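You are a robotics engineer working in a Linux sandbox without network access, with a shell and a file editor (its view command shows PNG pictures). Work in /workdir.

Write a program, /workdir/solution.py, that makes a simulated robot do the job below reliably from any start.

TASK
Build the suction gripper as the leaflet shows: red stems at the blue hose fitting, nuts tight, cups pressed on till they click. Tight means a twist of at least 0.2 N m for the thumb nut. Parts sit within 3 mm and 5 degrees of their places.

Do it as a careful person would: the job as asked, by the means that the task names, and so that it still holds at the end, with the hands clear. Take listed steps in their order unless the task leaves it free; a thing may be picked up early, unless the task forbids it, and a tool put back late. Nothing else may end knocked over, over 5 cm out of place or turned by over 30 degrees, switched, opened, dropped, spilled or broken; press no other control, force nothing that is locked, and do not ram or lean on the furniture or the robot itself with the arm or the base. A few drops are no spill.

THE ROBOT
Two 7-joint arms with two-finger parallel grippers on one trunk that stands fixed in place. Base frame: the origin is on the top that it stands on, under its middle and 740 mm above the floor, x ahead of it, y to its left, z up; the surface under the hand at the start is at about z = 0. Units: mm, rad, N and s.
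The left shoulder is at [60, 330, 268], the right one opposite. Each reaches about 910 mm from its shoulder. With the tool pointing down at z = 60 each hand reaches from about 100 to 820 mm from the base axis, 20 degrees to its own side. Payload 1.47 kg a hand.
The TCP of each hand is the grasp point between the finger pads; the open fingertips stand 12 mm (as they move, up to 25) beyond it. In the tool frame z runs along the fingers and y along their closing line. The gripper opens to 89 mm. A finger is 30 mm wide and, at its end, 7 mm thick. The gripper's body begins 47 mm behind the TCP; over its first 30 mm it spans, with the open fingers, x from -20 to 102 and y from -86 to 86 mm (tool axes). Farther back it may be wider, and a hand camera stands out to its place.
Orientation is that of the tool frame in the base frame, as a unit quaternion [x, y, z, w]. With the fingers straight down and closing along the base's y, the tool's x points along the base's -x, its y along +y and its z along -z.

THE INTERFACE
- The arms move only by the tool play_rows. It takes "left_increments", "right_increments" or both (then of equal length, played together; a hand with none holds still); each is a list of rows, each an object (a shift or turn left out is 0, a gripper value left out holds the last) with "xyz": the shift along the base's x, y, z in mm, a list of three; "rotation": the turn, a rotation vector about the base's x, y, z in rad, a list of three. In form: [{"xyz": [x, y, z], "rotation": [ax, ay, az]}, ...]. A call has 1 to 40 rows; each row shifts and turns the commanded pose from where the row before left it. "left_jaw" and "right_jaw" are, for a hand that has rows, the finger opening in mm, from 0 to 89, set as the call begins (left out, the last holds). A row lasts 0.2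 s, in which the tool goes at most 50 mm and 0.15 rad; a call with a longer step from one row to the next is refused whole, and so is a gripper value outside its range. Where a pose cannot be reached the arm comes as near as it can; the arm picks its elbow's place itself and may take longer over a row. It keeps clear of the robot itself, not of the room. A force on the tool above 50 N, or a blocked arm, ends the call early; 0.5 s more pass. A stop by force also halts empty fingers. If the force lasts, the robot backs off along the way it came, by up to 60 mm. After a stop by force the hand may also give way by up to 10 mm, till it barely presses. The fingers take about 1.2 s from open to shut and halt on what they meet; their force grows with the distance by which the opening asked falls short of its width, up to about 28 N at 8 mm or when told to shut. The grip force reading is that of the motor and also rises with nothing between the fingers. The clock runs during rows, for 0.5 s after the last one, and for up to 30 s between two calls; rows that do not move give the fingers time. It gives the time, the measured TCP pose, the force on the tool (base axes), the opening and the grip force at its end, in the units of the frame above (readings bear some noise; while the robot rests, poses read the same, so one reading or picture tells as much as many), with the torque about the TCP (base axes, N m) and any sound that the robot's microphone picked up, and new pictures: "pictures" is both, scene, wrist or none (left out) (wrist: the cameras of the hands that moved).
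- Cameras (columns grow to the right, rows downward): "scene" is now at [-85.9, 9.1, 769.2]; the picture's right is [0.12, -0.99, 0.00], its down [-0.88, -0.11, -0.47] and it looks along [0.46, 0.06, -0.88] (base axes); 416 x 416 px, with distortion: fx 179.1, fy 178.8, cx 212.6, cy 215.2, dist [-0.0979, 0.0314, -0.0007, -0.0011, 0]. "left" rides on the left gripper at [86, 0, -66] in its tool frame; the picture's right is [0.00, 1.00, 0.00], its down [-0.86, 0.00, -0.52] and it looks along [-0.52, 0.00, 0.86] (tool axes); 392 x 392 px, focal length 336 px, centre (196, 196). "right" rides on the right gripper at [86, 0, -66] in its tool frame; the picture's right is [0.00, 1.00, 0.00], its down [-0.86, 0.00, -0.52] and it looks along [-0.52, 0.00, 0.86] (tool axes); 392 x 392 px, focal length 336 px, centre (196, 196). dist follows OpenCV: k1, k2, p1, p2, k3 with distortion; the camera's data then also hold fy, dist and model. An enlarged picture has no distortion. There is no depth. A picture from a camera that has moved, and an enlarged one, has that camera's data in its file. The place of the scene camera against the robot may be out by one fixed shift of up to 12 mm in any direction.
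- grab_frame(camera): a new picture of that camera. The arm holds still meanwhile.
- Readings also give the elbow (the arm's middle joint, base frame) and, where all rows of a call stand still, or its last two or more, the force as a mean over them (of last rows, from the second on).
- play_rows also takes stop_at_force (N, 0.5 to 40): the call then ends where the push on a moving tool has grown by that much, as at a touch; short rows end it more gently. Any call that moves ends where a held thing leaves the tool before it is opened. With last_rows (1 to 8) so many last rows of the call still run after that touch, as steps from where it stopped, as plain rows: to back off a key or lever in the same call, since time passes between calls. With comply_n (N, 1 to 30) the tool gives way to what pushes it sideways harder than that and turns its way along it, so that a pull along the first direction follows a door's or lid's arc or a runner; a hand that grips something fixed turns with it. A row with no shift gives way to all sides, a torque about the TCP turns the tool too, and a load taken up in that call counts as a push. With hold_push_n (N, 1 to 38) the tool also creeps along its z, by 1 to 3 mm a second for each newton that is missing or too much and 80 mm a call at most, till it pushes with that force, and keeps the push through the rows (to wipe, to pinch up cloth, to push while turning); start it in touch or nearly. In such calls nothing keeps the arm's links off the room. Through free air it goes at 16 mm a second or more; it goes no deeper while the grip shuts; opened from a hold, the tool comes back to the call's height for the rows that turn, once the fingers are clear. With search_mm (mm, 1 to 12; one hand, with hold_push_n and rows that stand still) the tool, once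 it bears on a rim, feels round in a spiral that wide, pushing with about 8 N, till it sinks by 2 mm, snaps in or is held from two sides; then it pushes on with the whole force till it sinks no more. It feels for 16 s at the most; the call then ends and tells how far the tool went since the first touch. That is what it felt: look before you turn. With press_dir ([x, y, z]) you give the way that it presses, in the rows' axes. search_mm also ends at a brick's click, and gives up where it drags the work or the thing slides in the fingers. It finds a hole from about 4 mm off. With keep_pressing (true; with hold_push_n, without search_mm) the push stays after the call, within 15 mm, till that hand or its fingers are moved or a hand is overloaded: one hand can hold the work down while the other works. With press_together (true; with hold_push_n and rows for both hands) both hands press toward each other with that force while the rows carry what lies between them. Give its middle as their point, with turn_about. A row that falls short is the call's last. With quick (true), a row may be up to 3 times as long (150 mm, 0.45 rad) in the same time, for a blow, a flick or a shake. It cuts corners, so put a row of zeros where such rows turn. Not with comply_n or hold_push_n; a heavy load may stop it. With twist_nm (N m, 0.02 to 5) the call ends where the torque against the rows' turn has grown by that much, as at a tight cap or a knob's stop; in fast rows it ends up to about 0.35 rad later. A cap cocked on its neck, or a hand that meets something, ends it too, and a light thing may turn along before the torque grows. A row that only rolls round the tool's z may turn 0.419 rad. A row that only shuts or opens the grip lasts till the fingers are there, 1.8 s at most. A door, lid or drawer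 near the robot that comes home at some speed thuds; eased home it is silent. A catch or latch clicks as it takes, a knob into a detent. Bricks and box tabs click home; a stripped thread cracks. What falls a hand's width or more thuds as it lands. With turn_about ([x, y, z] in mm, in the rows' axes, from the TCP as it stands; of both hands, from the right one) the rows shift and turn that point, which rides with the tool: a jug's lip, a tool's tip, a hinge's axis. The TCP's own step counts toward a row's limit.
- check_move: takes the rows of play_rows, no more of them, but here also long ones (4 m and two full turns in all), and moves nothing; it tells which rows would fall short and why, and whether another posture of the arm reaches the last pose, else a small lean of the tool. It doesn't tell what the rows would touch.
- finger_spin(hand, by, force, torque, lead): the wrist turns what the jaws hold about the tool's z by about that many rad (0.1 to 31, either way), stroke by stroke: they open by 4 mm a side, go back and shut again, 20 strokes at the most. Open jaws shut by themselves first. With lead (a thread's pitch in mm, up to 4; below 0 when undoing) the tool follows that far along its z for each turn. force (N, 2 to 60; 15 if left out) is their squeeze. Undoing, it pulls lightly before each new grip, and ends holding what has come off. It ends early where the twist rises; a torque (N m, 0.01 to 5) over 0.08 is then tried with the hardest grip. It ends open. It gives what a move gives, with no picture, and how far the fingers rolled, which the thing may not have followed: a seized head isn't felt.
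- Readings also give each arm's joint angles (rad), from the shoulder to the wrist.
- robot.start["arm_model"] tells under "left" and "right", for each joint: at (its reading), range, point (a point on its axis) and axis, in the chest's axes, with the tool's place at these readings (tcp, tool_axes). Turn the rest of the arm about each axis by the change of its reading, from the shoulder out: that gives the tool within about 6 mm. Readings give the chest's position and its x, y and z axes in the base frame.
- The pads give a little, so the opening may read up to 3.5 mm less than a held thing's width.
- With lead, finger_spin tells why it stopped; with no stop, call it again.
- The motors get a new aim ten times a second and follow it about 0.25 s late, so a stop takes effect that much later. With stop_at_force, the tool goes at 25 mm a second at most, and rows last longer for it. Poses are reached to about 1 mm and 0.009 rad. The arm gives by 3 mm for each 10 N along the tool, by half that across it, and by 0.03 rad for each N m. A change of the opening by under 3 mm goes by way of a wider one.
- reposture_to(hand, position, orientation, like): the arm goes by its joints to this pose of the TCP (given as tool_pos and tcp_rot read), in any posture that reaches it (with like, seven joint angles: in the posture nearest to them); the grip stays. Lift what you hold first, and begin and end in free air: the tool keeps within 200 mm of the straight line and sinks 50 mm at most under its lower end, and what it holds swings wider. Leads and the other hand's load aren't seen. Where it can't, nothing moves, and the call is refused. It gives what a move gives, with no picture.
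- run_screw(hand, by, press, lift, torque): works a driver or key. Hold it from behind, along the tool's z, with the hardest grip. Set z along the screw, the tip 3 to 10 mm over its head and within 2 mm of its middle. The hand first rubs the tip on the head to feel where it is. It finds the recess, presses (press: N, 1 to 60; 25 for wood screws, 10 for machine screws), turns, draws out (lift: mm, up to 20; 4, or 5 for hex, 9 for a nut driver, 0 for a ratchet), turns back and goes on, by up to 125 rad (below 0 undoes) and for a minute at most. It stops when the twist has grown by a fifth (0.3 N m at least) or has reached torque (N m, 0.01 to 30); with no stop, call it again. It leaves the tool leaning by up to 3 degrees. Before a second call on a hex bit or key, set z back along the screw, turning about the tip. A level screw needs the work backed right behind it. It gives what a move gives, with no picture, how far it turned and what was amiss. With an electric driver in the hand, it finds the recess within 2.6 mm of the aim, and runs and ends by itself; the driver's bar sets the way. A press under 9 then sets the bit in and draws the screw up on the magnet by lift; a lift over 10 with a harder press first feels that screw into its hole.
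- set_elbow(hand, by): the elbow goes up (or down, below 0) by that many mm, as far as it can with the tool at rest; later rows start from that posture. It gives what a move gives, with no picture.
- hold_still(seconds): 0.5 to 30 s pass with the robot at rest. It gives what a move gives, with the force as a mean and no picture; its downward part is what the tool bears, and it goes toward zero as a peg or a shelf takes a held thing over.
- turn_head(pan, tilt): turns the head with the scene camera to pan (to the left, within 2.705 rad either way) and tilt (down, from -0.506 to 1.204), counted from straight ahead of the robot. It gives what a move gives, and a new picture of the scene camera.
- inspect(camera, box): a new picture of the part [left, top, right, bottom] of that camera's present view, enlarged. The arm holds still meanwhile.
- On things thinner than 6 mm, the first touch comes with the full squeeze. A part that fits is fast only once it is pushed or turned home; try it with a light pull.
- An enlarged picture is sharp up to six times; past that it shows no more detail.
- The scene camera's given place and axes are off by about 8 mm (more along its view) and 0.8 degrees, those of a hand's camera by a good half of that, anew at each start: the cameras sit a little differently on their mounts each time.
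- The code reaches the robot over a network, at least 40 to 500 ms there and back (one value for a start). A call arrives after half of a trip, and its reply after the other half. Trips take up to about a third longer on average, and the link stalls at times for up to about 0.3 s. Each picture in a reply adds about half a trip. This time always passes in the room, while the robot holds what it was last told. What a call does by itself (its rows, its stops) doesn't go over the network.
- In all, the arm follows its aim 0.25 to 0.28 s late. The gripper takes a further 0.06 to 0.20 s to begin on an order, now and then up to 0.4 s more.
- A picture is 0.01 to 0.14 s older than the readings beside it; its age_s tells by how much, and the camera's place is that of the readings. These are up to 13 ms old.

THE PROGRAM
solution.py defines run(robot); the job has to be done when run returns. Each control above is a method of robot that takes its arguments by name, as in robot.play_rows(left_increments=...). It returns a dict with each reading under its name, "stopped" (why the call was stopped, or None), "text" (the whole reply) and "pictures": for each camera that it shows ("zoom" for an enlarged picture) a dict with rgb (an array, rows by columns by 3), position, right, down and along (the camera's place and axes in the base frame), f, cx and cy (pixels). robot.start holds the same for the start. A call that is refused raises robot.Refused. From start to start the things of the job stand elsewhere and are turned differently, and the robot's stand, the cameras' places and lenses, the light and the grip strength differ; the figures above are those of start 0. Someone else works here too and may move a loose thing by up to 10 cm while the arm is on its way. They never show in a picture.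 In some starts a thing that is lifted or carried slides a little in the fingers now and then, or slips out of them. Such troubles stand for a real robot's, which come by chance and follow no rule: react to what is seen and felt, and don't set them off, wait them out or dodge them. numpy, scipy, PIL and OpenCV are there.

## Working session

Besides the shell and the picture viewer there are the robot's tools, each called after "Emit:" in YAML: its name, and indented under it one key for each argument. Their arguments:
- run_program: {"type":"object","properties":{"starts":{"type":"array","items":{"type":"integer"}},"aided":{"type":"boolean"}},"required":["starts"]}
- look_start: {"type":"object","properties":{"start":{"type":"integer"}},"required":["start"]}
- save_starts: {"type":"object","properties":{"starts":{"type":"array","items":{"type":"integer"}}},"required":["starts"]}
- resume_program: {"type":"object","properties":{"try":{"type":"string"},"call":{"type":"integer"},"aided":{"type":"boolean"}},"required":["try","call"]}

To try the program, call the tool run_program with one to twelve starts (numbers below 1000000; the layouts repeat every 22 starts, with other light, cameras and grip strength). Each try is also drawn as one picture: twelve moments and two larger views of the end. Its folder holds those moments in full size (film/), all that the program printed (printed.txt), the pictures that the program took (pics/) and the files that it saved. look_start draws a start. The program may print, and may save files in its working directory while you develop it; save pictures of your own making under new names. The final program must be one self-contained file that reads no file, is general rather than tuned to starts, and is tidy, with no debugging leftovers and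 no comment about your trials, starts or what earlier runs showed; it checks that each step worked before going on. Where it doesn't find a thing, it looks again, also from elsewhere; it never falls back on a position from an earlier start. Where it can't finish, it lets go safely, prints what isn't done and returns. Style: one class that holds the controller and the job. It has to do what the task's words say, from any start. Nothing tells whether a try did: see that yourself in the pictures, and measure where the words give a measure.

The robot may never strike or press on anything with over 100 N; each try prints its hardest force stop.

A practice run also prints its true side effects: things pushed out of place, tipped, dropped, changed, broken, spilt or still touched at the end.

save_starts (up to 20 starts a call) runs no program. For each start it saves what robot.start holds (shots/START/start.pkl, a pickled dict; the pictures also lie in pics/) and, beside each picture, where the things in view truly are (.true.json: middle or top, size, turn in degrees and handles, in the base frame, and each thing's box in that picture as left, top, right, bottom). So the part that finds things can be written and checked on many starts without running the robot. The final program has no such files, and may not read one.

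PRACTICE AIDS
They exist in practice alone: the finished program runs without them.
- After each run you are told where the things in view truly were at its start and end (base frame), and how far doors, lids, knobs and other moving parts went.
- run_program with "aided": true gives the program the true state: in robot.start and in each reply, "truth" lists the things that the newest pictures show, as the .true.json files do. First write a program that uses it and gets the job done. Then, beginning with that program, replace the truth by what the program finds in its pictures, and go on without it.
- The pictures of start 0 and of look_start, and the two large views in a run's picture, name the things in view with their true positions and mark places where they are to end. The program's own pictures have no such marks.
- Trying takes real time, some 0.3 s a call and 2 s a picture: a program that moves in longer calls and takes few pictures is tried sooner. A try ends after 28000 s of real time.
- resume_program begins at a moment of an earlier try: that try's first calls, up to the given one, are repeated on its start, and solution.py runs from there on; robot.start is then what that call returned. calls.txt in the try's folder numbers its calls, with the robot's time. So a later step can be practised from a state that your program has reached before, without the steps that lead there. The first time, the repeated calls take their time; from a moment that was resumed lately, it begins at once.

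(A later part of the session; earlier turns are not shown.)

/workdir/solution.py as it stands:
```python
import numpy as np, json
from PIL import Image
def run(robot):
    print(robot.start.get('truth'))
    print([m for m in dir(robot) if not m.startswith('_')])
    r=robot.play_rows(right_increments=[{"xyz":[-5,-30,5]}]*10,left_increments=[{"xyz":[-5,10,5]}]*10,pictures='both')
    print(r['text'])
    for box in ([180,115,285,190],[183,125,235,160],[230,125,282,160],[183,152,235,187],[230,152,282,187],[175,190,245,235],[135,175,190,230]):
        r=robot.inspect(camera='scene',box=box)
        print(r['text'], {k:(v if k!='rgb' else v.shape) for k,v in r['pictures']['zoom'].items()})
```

View /workdir/v/a.png

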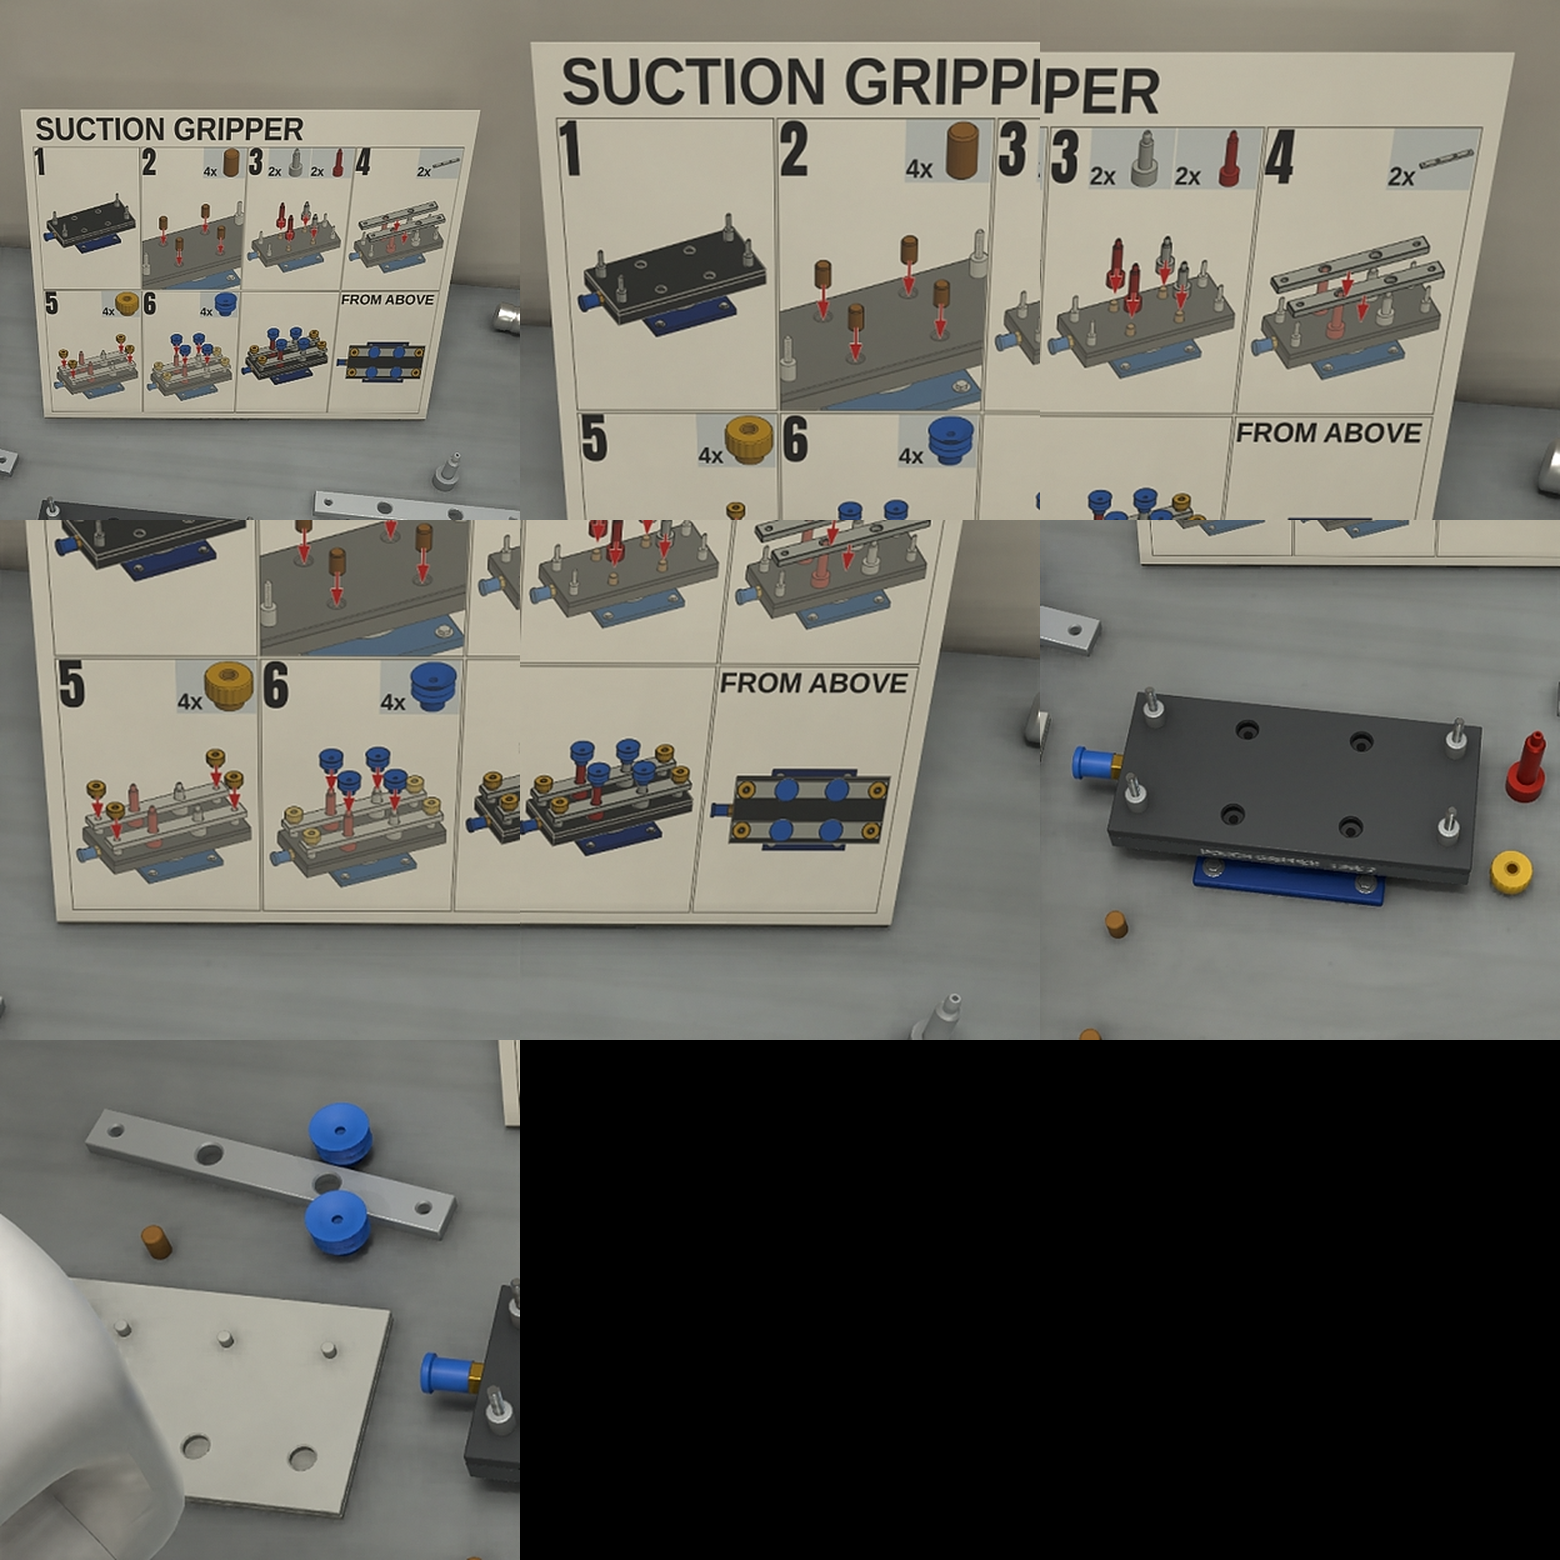

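```bash
cd /workdir; python3 -c "
import json,pickle
for s in range(20):
    seen={}
    for c in ('scene','left','right'):
        for t in json.load(open(f'shots/{s}/pics/000_{c}.true.json'))['things']:
            seen[(t['name'],tuple(t['centre']))]=t
    d=pickle.load(open(f'shots/{s}/start.pkl','rb'))
    print(s,d['left_tool_pos'],d['left_tcp_rot'],d['right_tool_pos'],d['right_tcp_rot'],d['head pan, tilt'],d['chest position'],d['pictures']['scene']['position'])
    by={}
    for (n,c),t in sorted(seen.items()):
        by.setdefault(n,[]).append('(%d,%d,%d|%d%s)'%(*c,t['yaw'],' T%d'%t['tilt'] if t['tilt'] else ''))
    print('   ','; '.join(n+' '+''.join(v) for n,v in by.items()))
"

```

```text
0 [494.9, 420.6, 300.4] [0.0, 1.0, 0.0, 0.0] [388.6, -48.1, 302.4] [0.0, 1.0, 0.0, 0.0] [0.122, 1.084] [0.2, 0.1, 267.9] [-85.9   9.1 769.2]
    clamp bar (407,-180,5|-90)(435,354,5|-100); leaflet (602,30,133|-84); long stem (293,-268,34|-106)(338,-53,34|18); parts board (292,375,9|-90); short stem (453,-208,25|-21)(476,-324,25|97); steel parts dish (637,540,21|-90); suction cup (398,303,13|-29)(456,315,13|-63); thumb nut (203,-161,9|-67)(215,-360,9|-101)(270,-47,9|-45)(291,-165,9|-174)
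1 [390.2, -32.4, 325.5] [-0.001, 1.0, 0.0, 0.0] [186.4, -709.9, 326.1] [0.0, 1.0, 0.0, 0.0] [-0.389, 0.984] [-0.1, -0.1, 268.1] [-83.1 -31.5 777.2]
    clamp bar (407,114,5|-98)(439,-496,5|94); dust filter (474,-20,9|-16)(484,-88,9|-105); leaflet (620,-196,133|-92); long stem (300,-361,34|-42); parts board (292,75,9|-90); short stem (300,-495,25|-86)(343,-482,25|111); suction cup (283,142,23|17)(385,-95,13|-44)(392,64,23|-146)(444,172,13|-70); thumb nut (362,-413,9|-50)
2 [441.8, 417.8, 335.0] [0.0, 1.0, 0.0, 0.0] [461.0, -40.5, 341.0] [0.0, 1.0, 0.0, 0.0] [0.161, 1.178] [0.2, 0.0, 267.9] [-94.7  10.5 762.7]
    clamp bar (151,-166,5|-72)(394,288,5|-99); dust filter (414,22,9|154)(456,413,9|113)(464,287,9|178); long stem (325,-87,34|121)(449,-216,34|-14); short stem (372,-330,25|40)(422,-128,25|-99); suction cup (314,509,13|81)(334,300,23|69)(415,272,13|24); thumb nut (256,-227,9|-109)(259,-54,9|53)(263,-153,9|-100)(336,-207,9|-82)
3 [437.2, 468.3, 281.9] [0.0, 1.0, 0.0, 0.0] [388.7, 47.5, 283.6] [0.0, 1.0, 0.0, 0.0] [0.113, 1.098] [0.1, 0.2, 268.1] [-87.1   8.4 768.3]
    clamp bar (191,-216,5|29)(488,163,5|-149); dust filter (381,454,9|126)(391,214,9|0)(705,305,9|88); long stem (95,-31,34|-34)(195,18,34|33); short stem (113,-119,25|0)(141,-163,25|-66); suction cup (513,309,23|76)(527,191,23|174)(559,433,13|-172); thumb nut (20,-134,9|-134)(89,184,9|-173)(159,-34,9|113)(168,62,9|-81)
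4 [386.5, 62.8, 330.2] [0.0, 1.0, -0.001, 0.001] [348.9, -304.0, 372.1] [0.0, 1.0, 0.0, 0.0] [-0.246, 1.077] [-0.1, -0.0, 267.9] [-87.  -18.5 769.8]
    clamp bar (444,151,5|-82)(447,-320,5|-109); leaflet (617,-82,133|-87); long stem (142,-234,34|-25)(274,-474,34|166); parts board (292,175,9|-90); short stem (231,-246,25|-77)(335,-466,25|138); suction cup (360,290,13|58)(404,221,13|176)(473,125,15|92 T72)(485,47,14|-62 T59); thumb nut (209,-397,9|121)(306,-251,9|-89)(352,-241,9|-104)
5 [382.4, 462.7, 356.5] [0.0, 1.0, 0.0, 0.0] [391.3, 12.5, 381.9] [0.0, 1.0, 0.0, 0.0] [0.108, 1.115] [0.1, 0.1, 268.0] [-88.5   7.7 767. ]
    clamp bar (337,-299,5|98)(356,416,5|-92); dust filter (419,359,9|12); leaflet (548,103,133|-88); long stem (172,-4,34|174)(283,-68,34|-116); parts board (236,412,9|-91); short stem (154,-222,25|171)(294,-146,25|148); suction cup (334,473,13|-114)(388,276,13|-30)(407,398,13|179); thumb nut (65,-137,9|111)(112,26,9|169)(197,-298,9|-116)(281,4,9|105)
6 [425.3, 182.5, 274.2] [0.0, 1.0, 0.0, 0.0] [433.3, -163.0, 272.7] [0.0, 1.0, 0.0, 0.0] [0.038, 1.03] [0.0, -0.1, 267.9] [-80.7   3.1 773.5]
    clamp bar (323,-92,5|-4)(364,350,5|-87); dust filter (377,-7,9|109)(411,141,9|-108)(448,108,9|20); long stem (240,-173,34|16)(352,-171,34|-96); short stem (364,-448,25|80)(402,-198,25|36); suction cup (322,427,16|-113 T87)(432,376,13|140)(436,298,13|-46); thumb nut (134,-155,9|-1)(211,-283,9|-4)(244,-233,9|-8)(262,-356,9|109)
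7 [452.5, 424.8, 372.6] [0.0, 1.0, 0.0, 0.0] [387.8, -54.4, 321.9] [0.0, 1.0, 0.0, 0.0] [0.215, 1.084] [0.0, -0.1, 267.9] [-87.   15.9 769.3]
    clamp bar (407,360,5|-90)(448,46,5|-91); dust filter (530,401,9|97); leaflet (619,84,133|-94); long stem (244,-82,34|-5)(397,17,34|-172); short stem (322,-54,25|-165)(386,-162,25|173); suction cup (340,377,23|91)(397,506,13|-176)(406,366,23|-107)(465,294,13|-124); thumb nut (114,74,9|-113)(159,-220,9|-117)(179,-157,9|33)(256,-135,9|147)
8 [353.4, 534.5, 382.2] [0.0, 1.0, 0.0, 0.0] [387.2, 57.3, 306.8] [0.0, 1.0, 0.0, 0.0] [0.304, 1.105] [0.1, 0.0, 268.3] [-90.5  21.9 767.8]
    clamp bar (383,-16,5|87)(413,419,5|-107); leaflet (632,227,133|-90); long stem (189,28,34|34)(332,-165,34|-58); parts board (292,475,9|-90); short stem (270,-21,25|71)(356,-265,25|-120); suction cup (322,623,13|117)(411,493,13|177)(412,331,13|140)(441,425,13|-146); thumb nut (120,-46,9|-79)(177,102,9|-131)(184,-139,9|33)(330,-59,9|-112)
9 [462.5, -14.8, 358.9] [0.0, 1.0, 0.0, 0.0] [383.8, -401.6, 367.9] [0.0, 1.0, 0.0, 0.0] [-0.332, 1.08] [-0.1, 0.1, 268.1] [-89.  -24.4 769.6]
    clamp bar (351,68,5|-63)(415,-312,5|88); dust filter (404,-172,9|-82)(482,159,9|125); leaflet (578,-328,133|-84); long stem (310,-398,34|-89); parts board (186,15,9|-75); short stem (342,-464,25|115)(412,-565,25|-144); suction cup (161,114,23|160)(295,50,13|142 T180)(376,75,14|98 T60)(455,-57,13|63); thumb nut (323,-587,9|172)(359,-391,9|101)
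10 [375.9, 270.3, 305.9] [-0.001, 1.0, 0.0, 0.0] [528.0, -84.0, 274.7] [0.0, 1.0, 0.0, 0.0] [0.168, 1.159] [0.1, 0.0, 268.0] [-93.   11.3 763.9]
    clamp bar (439,245,5|-91)(442,-73,5|93); dust filter (390,162,9|94)(466,96,9|-61); long stem (188,64,34|23)(383,-133,34|77); short stem (314,-194,25|160)(458,-247,25|-113); suction cup (256,450,23|-172)(363,398,13|105)(383,327,13|127)(459,362,13|-30); thumb nut (136,-225,9|-146)(273,-258,9|154)(296,-71,9|58)(361,-264,9|-60)
11 [462.1, 24.2, 301.2] [0.0, 1.0, 0.0, 0.0] [465.9, -449.8, 295.6] [-0.001, 1.0, 0.0, 0.0] [-0.157, 1.079] [0.1, -0.0, 268.1] [-85.8 -11.8 769.6]
    clamp bar (412,-60,5|-106)(429,-299,5|-104); dust filter (493,148,9|31); leaflet (594,-164,133|-93); long stem (237,-271,34|84)(358,-382,34|-16); parts board (229,168,9|-81); short stem (333,-268,25|155)(418,-469,25|158); suction cup (214,183,23|50)(271,296,15|3 T61)(318,99,13|102)(439,162,13|-130); thumb nut (156,-259,9|0)(285,-296,9|-98); torch (667,-550,22|-104)
12 [383.3, 259.0, 339.1] [0.0, 1.0, 0.0, 0.001] [382.9, -82.0, 289.9] [0.0, 1.0, 0.0, 0.0] [0.122, 1.018] [0.0, 0.1, 268.0] [-80.2   9.8 774.4]
    clamp bar (363,-387,5|1)(426,160,5|80); dust filter (306,244,9|-74)(352,-59,9|69)(538,345,9|141); long stem (307,-230,34|106)(445,-5,34|-167); short stem (316,-177,25|-142)(410,-182,25|-154); suction cup (228,522,13|-104)(378,413,13|-9)(429,347,13|-20); thumb nut (176,2,9|-77)(187,-218,9|-77)(279,-82,9|-71)(364,-276,9|124)
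13 [417.1, 200.5, 293.4] [0.0, 1.0, 0.0, 0.0] [372.2, -121.6, 356.2] [0.0, 1.0, 0.0, 0.0] [0.051, 1.075] [0.0, -0.1, 267.8] [-84.6   3.8 770. ]
    clamp bar (428,-50,5|-92)(493,398,5|87); leaflet (597,-106,133|-88); long stem (327,-177,34|-120)(426,-220,34|26); parts board (278,232,9|-96); short stem (349,-279,25|-124)(397,-395,25|24); suction cup (289,278,23|-1)(315,433,13|-147)(388,180,13|-25)(417,248,13|-55); thumb nut (154,-242,9|-15)(193,-321,9|-115)(219,-257,9|29)(347,-331,9|151)
14 [368.3, 544.7, 371.9] [0.0, 1.0, 0.0, 0.0] [391.6, 3.6, 381.8] [0.0, 1.0, 0.0, 0.0] [0.337, 1.138] [-0.0, -0.1, 268.0] [-94.   23.1 765.4]
    clamp bar (404,387,5|-79)(430,-116,5|106); dust filter (336,625,9|-90)(407,208,9|85); long stem (297,9,34|-173)(339,-129,34|16); short stem (276,-195,25|15)(339,-42,25|-119); suction cup (322,559,23|-90)(361,348,14|110 T59)(399,523,13|157)(442,334,13|148); thumb nut (75,79,9|60)(80,-108,9|45)(136,-59,9|-124)(204,-22,9|-106)
15 [414.1, 490.5, 323.4] [0.0, 1.0, 0.0, 0.0] [388.2, 51.3, 279.8] [0.0, 1.0, 0.0, 0.0] [0.372, 1.101] [-0.0, -0.0, 268.0] [-91.9  26.5 768. ]
    clamp bar (337,491,5|-88)(428,-93,5|-97); dust filter (402,442,9|67)(430,338,9|-35)(494,490,9|155); leaflet (607,139,133|-90); long stem (364,-77,34|-105)(444,93,34|-95); short stem (254,-81,25|34)(333,-148,25|156); steel parts dish (637,640,21|-90); suction cup (343,400,23|-30); thumb nut (109,-103,9|-113)(181,-174,9|-64)(304,65,9|178)
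16 [368.5, 479.4, 355.0] [0.0, 1.0, 0.0, 0.0] [389.9, 37.1, 309.5] [0.0, 1.0, 0.0, 0.0] [0.344, 1.141] [-0.0, -0.2, 268.0] [-94.6  23.4 765.1]
    clamp bar (381,439,5|90)(461,-172,5|-148); dust filter (374,215,9|-119); leaflet (536,178,133|-94); long stem (176,29,34|35)(217,-82,34|-101); short stem (316,-107,25|-96)(355,-288,25|56); suction cup (244,333,23|-101)(356,446,13|-171)(411,477,14|93 T59)(418,540,13|-40); thumb nut (77,-92,9|39)(109,-234,9|-144)(123,-8,9|83)(313,-209,9|-92)
17 [379.3, 98.0, 304.5] [-0.001, 1.0, 0.0, 0.0] [393.2, -243.9, 290.4] [0.0, 1.0, 0.0, 0.0] [-0.11, 1.201] [-0.2, -0.1, 268.0] [-96.4  -7.  761.2]
    clamp bar (386,315,5|69)(412,-241,5|85); dust filter (351,-63,9|94); leaflet (562,-82,133|-92); long stem (307,-241,34|-5)(348,-448,34|106); short stem (251,-509,25|144)(363,-390,25|85); suction cup (269,362,13|-86)(330,162,16|77 T87)(330,296,13|-10)(371,113,13|44); thumb nut (189,-399,9|4)(222,-337,9|169)(257,-269,9|95)(267,-432,9|-17)
18 [317.3, 451.6, 372.7] [0.0, 1.0, 0.0, 0.0] [386.9, 61.8, 353.1] [0.0, 1.0, 0.0, 0.0] [0.34, 1.117] [0.1, 0.1, 268.0] [-92.4  23.9 766.8]
    clamp bar (405,-40,5|98)(481,566,5|-64); dust filter (488,321,9|39); long stem (279,-104,34|62)(327,51,34|164); parts board (292,475,9|-90); short stem (194,56,25|-2)(335,-229,25|-95); suction cup (416,532,13|8)(419,621,13|63)(475,367,13|156)(497,441,13|33); thumb nut (84,-100,9|138)(118,6,9|-1)(144,167,9|-2)(167,-135,9|72)
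19 [382.3, 85.3, 285.3] [0.0, 1.0, 0.0, 0.0] [389.6, -312.1, 302.4] [0.0, 1.0, 0.0, 0.0] [-0.152, 1.073] [0.2, -0.1, 268.0] [-85.3 -11.5 770.1]
    clamp bar (482,190,5|92)(499,-511,5|62); leaflet (613,-134,133|-91); long stem (440,-237,34|-45)(444,-324,34|-65); parts board (292,175,9|-90); short stem (311,-372,25|-95)(328,-470,25|-126); suction cup (361,77,13|89)(364,129,15|131 T59)(390,251,13|29)(398,192,13|8); thumb nut (214,-322,9|64)(256,-264,9|107)(314,-539,9|-100)(333,-264,9|116)
```

```bash
cd /workdir; python3 -c "
from PIL import Image
im=Image.new('RGB',(1600,1500))
for k,i in enumerate(range(0,20)):
    a=Image.open(f'shots/{i}/pics/000_scene.png').crop((60,80,360,305)).resize((400,300),Image.LANCZOS)
    im.paste(a,((k%4)*400,(k//4)*300))
im.save('v/a.png')
"
```

```text
(no output)
```

View /workdir/v/a.png

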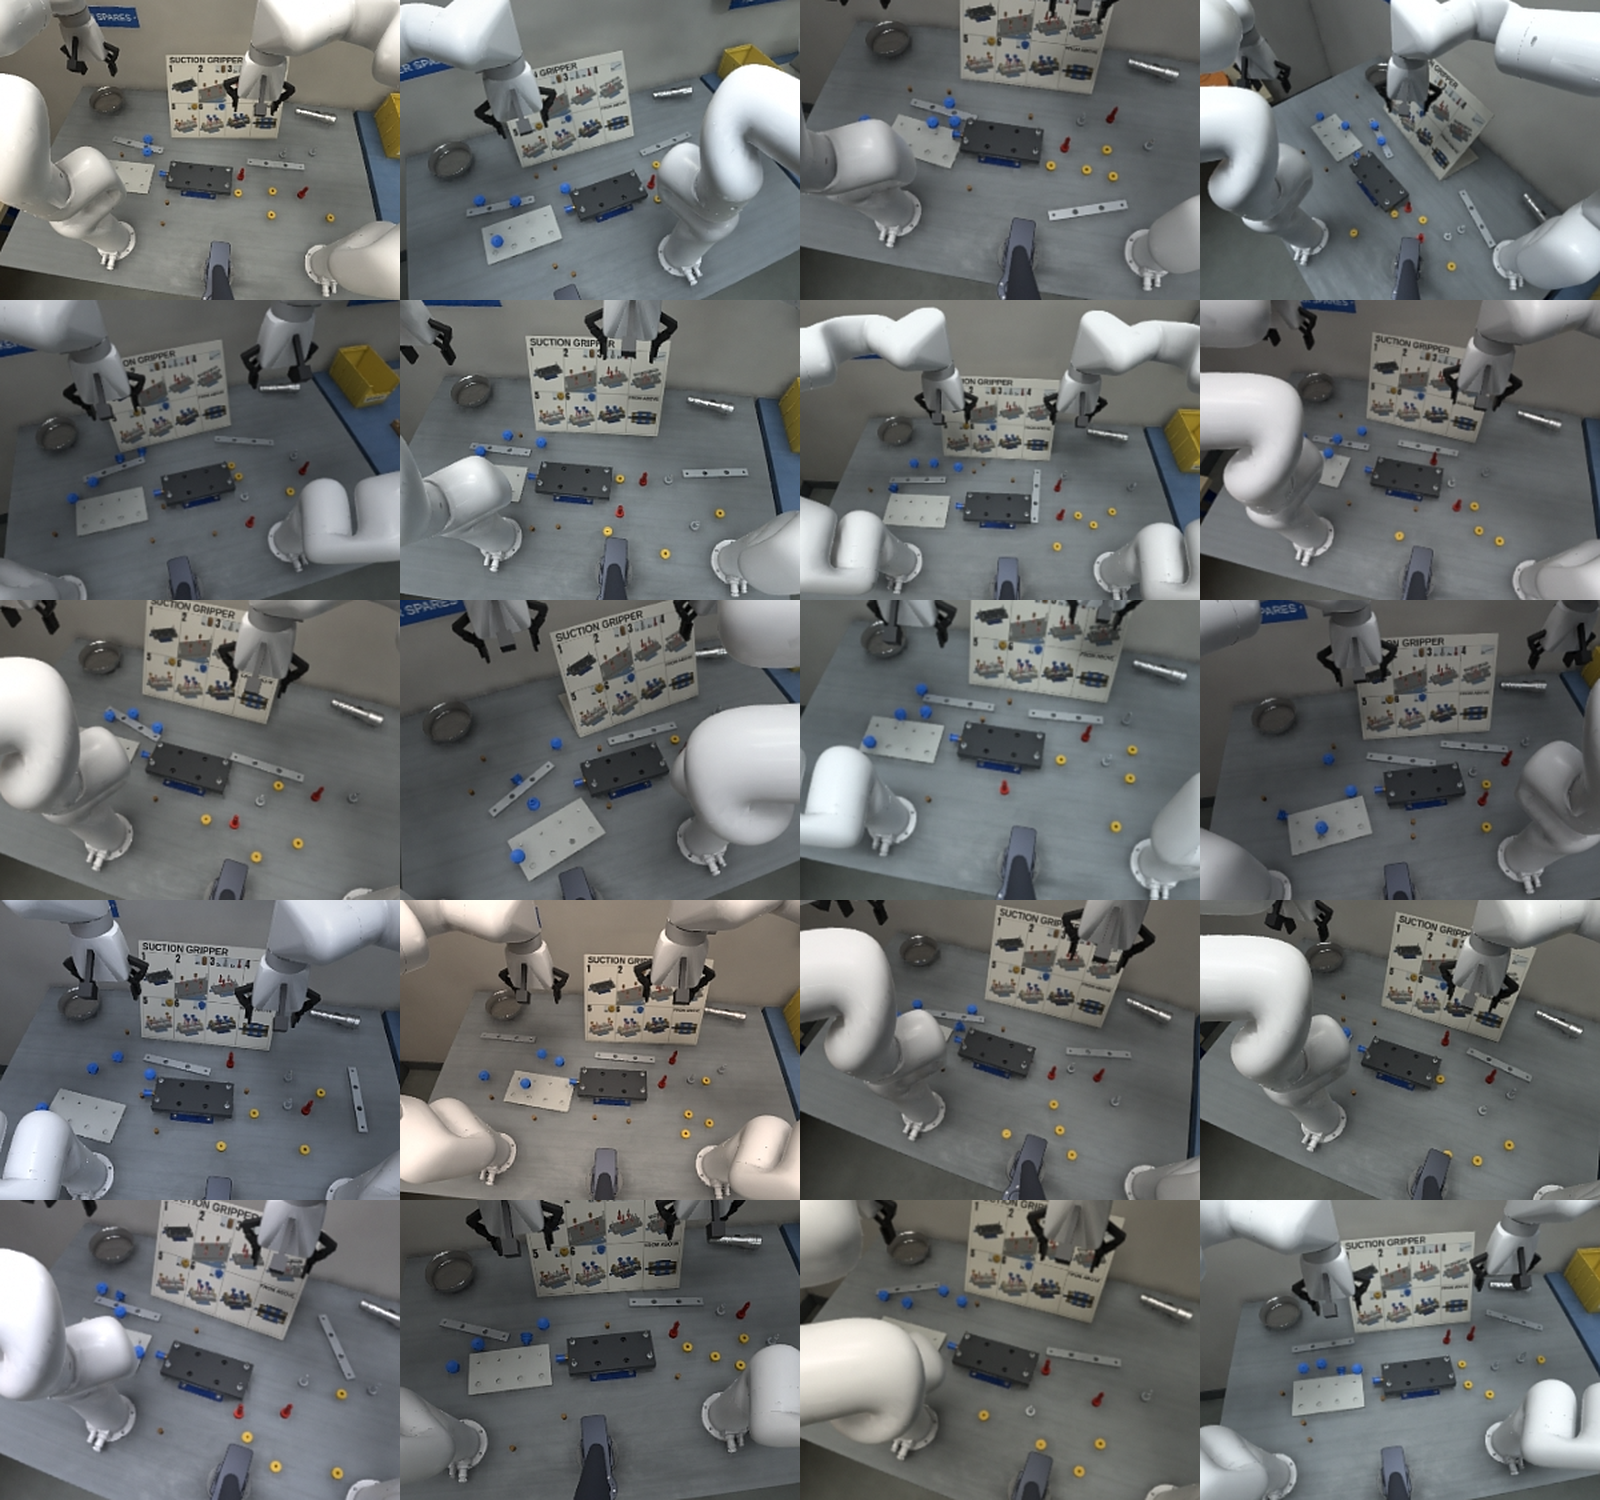

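```bash
cd /workdir; cat > xlib.py <<'E'
import numpy as np, pickle
from scipy.spatial.transform import Rotation as Rot
DOWN=Rot.from_quat([0,1,0,0])
def ori(yaw,pitch=0,roll=0):
    return Rot.from_euler('z',yaw)*Rot.from_euler('yx',[pitch,roll])*DOWN
class X:
    def __init__(s,robot): s.r=robot; s.st=dict(robot.start); s.log=[]
    def upd(s,r): s.st.update(r); return r
    def pose(s,h): return np.array(s.st[h+'_tool_pos']),Rot.from_quat(s.st[h+'_tcp_rot'])
    def go(s,h,p,R=None,jaw=None,step=40,**kw):
        p0,R0=s.pose(h); R=R0 if R is None else R
        d=np.array(p,float)-p0; rv=(R*R0.inv()).as_rotvec()
        n=int(max(1,np.ceil(np.linalg.norm(d)/step),np.ceil(np.linalg.norm(rv)/0.14)))
        a={h+'_increments':[{'xyz':(d/n).tolist(),'rotation':(rv/n).tolist()}]*n}
        if jaw is not None: a[h+'_jaw']=jaw
        return s.upd(s.r.play_rows(**a,**kw))
    def snap(s,h,box=None,tag=''):
        r=s.r.grab_frame(camera=h) if box is None else s.r.inspect(camera=h,box=box)
        s.upd(r); pic=list(r['pictures'].values())[0]
        s.log.append(dict(h=h,tag=tag,pic=pic,pos=s.st.get(h+'_tool_pos'),quat=s.st.get(h+'_tcp_rot'),w=s.st.get(h+'_grip_width'),truth=r.get('truth')))
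        return pic
    def zoom_at(s,h,P,half=33,tag=''):
        p,R=s.pose(h); c=p+R.apply([86,0,-66]); q=R.inv().apply(np.array(P)-c)
        x,y,z=q[1],q@[-.857,0,-.516],q@[-.516,0,.857]
        u,v=196+336.4*x/z,196+336.4*y/z
        u=np.clip(u,half,392-half); v=np.clip(v,half,392-half)
        return s.snap(h,[int(u-half),int(v-half),int(u+half),int(v+half)],tag)
    def aim(s,h,P,R,dist):
        return s.go(h,np.array(P)-R.apply(np.array([86,0,-66])+dist*np.array([-.516,0,.857])),R)
    def save(s,n='log.pkl'): pickle.dump(s.log,open(n,'wb'))
E
cat xlib.py > solution.py; cat >> solution.py <<'E'
def run(robot):
    x=X(robot)
    x.go('left',[380,520,330])
    M=np.array([310,85,45.])
    for yaw,pitch,d in ((0,0,300),(0,0.4,260),(0.7,0,300),(1.5,0,300),(1.5,0.4,260),(-0.6,0.0,300),(0.3,-0.3,300),(0.3,0.5,200)):
        r=x.aim('right',M,ori(yaw,pitch),d); print(yaw,pitch,r['right_tool_pos'],r['right_joint angles'],r['stopped'])
        x.snap('right',tag='man')
        x.zoom_at('right',M,110,tag='manz')
    x.go('right',[330,-100,300],ori(0))
    for P in ([338,-53,34],[270,-47,9],[453,-208,25]):
      for pitch in (0,-0.5):
        x.aim('right',P,ori(0,pitch),230); x.zoom_at('right',P,60,tag='part')
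      x.go('right',x.pose('right')[0]+[0,0,80],ori(0))
    x.go('right',[330,-300,300],ori(0))
    for P in ([456,315,13],[379,403,9]):
      for pitch in (0,-0.5):
        x.aim('left',P,ori(0,pitch),200); x.zoom_at('left',P,45,tag='part')
      x.go('left',x.pose('left')[0]+[0,0,80],ori(0))
    x.go('left',[380,400,300],ori(0))
    x.snap('left',tag='left')
    for j in (60,40,25,12,0):
        x.go('left',x.pose('left')[0],jaw=j); x.upd(robot.hold_still(seconds=1)); x.snap('left',tag='jaw'); print(x.st['left_grip_width'])
    x.save()
E
```

```text
(no output)
```

Emit:
run_program:
  starts: [0]
  aided: true

```text
start 0: the program ran to its end; ended at 70 s after 69 calls; force stops 0; side effects: none; picture: runs/003_start0/film.png
truly, at the start (base frame, mm): long stem middle [293.0, -268.0, 34.0], turned -106.0 degrees; long stem middle [338.0, -53.0, 34.0], turned 18.0 degrees; short stem middle [453.0, -208.0, 25.0], turned -21.0 degrees; short stem middle [476.0, -324.0, 25.0], turned 97.0 degrees; clamp bar middle [435.0, 354.0, 5.0], turned -100.0 degrees; clamp bar middle [407.0, -180.0, 5.0], turned -90.0 degrees; thumb nut middle [270.0, -47.0, 9.0], turned -45.0 degrees; thumb nut middle [291.0, -165.0, 9.0], turned -174.0 degrees; thumb nut middle [203.0, -161.0, 9.0], turned -67.0 degrees; suction cup middle [456.0, 315.0, 13.0], turned -63.0 degrees; thumb nut middle [215.0, -360.0, 9.0], turned -101.0 degrees; suction cup middle [398.0, 303.0, 13.0], turned -29.0 degrees; leaflet middle [602.0, 30.0, 133.0], turned -84.0 degrees; steel parts dish middle [637.0, 540.0, 21.0], turned -90.0 degrees; parts board middle [292.0, 375.0, 9.0], turned -90.0 degrees
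truly, at the end (base frame, mm): dust filter middle [379.0, 403.0, 9.0], turned 131.0 degrees; long stem middle [293.0, -268.0, 34.0], turned -106.0 degrees; long stem middle [338.0, -53.0, 34.0], turned 18.0 degrees; short stem middle [453.0, -208.0, 25.0], turned -21.0 degrees; short stem middle [476.0, -324.0, 25.0], turned 97.0 degrees; clamp bar middle [435.0, 354.0, 5.0], turned -100.0 degrees; clamp bar middle [407.0, -180.0, 5.0], turned -90.0 degrees; thumb nut middle [270.0, -47.0, 9.0], turned -45.0 degrees; suction cup middle [293.0, 499.0, 13.0], turned 140.0 degrees; thumb nut middle [291.0, -165.0, 9.0], turned -174.0 degrees; suction cup middle [317.0, 437.0, 23.0], turned 101.0 degrees; thumb nut middle [203.0, -161.0, 9.0], turned -67.0 degrees; suction cup middle [456.0, 315.0, 13.0], turned -63.0 degrees; thumb nut middle [215.0, -360.0, 9.0], turned -101.0 degrees; suction cup middle [398.0, 303.0, 13.0], turned -29.0 degrees; parts board middle [292.0, 375.0, 9.0], turned -90.0 degrees
0 0 [241.9, 83.2, 237.0] [0.817, -0.068, 0.332, 2.087, 0.024, 1.119, -2.005] None
0 0.4 [326.8, 86.0, 208.2] [0.665, 0.305, 0.223, 1.716, 0.248, 1.393, -2.332] None
0.7 0 [256.9, 41.0, 236.2] [0.742, -0.178, 0.323, 2.199, 0.059, 1.112, -2.808] None
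1.5 0 [305.4, 16.7, 236.0] [2.524, -0.826, -1.232, 2.126, -0.775, 1.417, -3.06] None
1.5 0.4 [309.8, 68.6, 220.3] [3.065, -0.742, -1.63, 1.754, -0.735, 1.639, -3.06] None
-0.6 0.0 [252.9, 124.1, 235.6] [3.028, -0.36, -1.707, 1.916, -0.387, 1.201, -1.087] None
0.3 -0.3 [194.0, 49.8, 206.7] [2.47, -0.585, -0.988, 2.417, -0.866, 1.134, -1.491] None
0.3 0.5 [342.8, 95.2, 145.3] [0.648, 0.581, 0.286, 1.503, 0.122, 1.497, -2.555] None
60.0
39.6
24.6
12.0
0.1
```

```bash
cd /workdir; ls runs/003_start0; python3 -c "
import pickle
from PIL import Image
L=pickle.load(open('runs/003_start0/log.pkl','rb'))
def m(items,out,cols,size):
    rows=(len(items)+cols-1)//cols
    im=Image.new('RGB',(cols*size,rows*size))
    for i,l in enumerate(items): im.paste(Image.fromarray(l['pic']['rgb']).resize((size,size),Image.LANCZOS),((i%cols)*size,(i//cols)*size))
    im.save(out)
m([l for l in L if l['tag']=='manz'],'v/a.png',4,392)
m([l for l in L if l['tag'] in('part','left','jaw')],'v/b.png',4,392)
import numpy as np
from scipy.spatial.transform import Rotation as Rot
for l in L[:6]+L[-6:]:
    p=l['pic']; R=Rot.from_quat(l['quat']); print(l['tag'],l['pos'],l['quat'],R.inv().apply(p['position']-l['pos']).round(2),R.inv().apply(p['along']).round(4),R.inv().apply(p['right']).round(4),p['f'],p['cx'],p['cy'])
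print({t['name']:t['size'] for l in L for t in l['truth'] or []})
"
```

```text
calls.txt
film
film.png
log.pkl
pics
printed.txt
solution.py
man [241.9, 83.2, 237.0] [0.0, 1.0, 0.0, 0.0] [ 88.2  -0.5 -66.9] [-0.516   0.0013  0.8566] [ 1.2e-03  1.0e+00 -7.0e-04] 336.4 196.0 196.0
manz [241.9, 83.2, 237.0] [0.0, 1.0, 0.0, 0.0] [ 88.2  -0.5 -66.9] [-0.5161  0.0013  0.8565] [ 1.3e-03  1.0e+00 -7.0e-04] 599.5 192.4 199.6
man [326.8, 86.0, 208.2] [0.0, 0.98, 0.001, -0.2] [ 86.69  -1.14 -64.71] [-0.5167 -0.001   0.8562] [-3.e-04  1.e+00  1.e-03] 336.4 196.0 196.0
manz [326.8, 86.0, 208.2] [0.0, 0.98, 0.001, -0.2] [ 87.08  -0.94 -64.87] [-5.184e-01  1.000e-04  8.551e-01] [ 1.e-04  1.e+00 -2.e-04] 599.5 199.6 196.0
man [256.9, 41.0, 236.2] [-0.344, 0.939, -0.001, 0.001] [ 88.26   0.71 -66.31] [-0.5167  0.001   0.8561] [-0.0012  1.     -0.0019] 336.4 196.0 196.0
manz [256.9, 41.0, 236.2] [-0.344, 0.939, -0.001, 0.001] [ 88.26   0.71 -66.31] [-0.5167  0.001   0.8562] [-0.0013  1.     -0.0019] 599.5 197.8 197.8
left [378.0, 400.4, 299.4] [0.0, 1.0, 0.001, -0.005] [ 85.76  -0.17 -65.85] [-5.171e-01  7.000e-04  8.559e-01] [ 7.e-04  1.e+00 -5.e-04] 336.4 196.0 196.0
jaw [378.3, 399.1, 299.0] [0.0, 1.0, 0.001, -0.005] [ 85.86   0.13 -66.04] [-5.166e-01  2.000e-04  8.562e-01] [ 1.e-04  1.e+00 -2.e-04] 336.4 196.0 196.0
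jaw [378.3, 399.1, 299.0] [0.0, 1.0, 0.001, -0.005] [ 85.86   0.13 -66.04] [-5.165e-01  2.000e-04  8.562e-01] [ 1.e-04  1.e+00 -1.e-04] 336.4 196.0 196.0
jaw [378.3, 399.1, 299.0] [0.0, 1.0, 0.001, -0.005] [ 85.86   0.13 -66.04] [-5.166e-01  2.000e-04  8.562e-01] [ 1.e-04  1.e+00 -1.e-04] 336.4 196.0 196.0
jaw [378.3, 399.1, 298.9] [0.0, 1.0, 0.001, -0.005] [ 85.87   0.13 -66.14] [-5.166e-01  3.000e-04  8.562e-01] [ 1.e-04  1.e+00 -2.e-04] 336.4 196.0 196.0
jaw [378.3, 399.1, 298.9] [0.0, 1.0, 0.001, -0.005] [ 85.86   0.13 -66.04] [-5.165e-01  2.000e-04  8.562e-01] [ 1.e-04  1.e+00 -2.e-04] 336.4 196.0 196.0
{'long stem': [24.0, 23.0, 67.0], 'dust filter': [12.0, 12.0, 18.0], 'short stem': [24.0, 23.0, 49.0], 'clamp bar': [216.0, 26.0, 10.0], 'thumb nut': [26.0, 26.0, 18.0], 'suction cup': [33.0, 32.0, 26.0], 'parts board': [220.0, 120.0, 17.0], 'leaflet': [420.0, 193.0, 265.0], 'steel parts dish': [150.0, 146.0, 42.0], 'torch': [167.0, 44.0, 44.0]}
```

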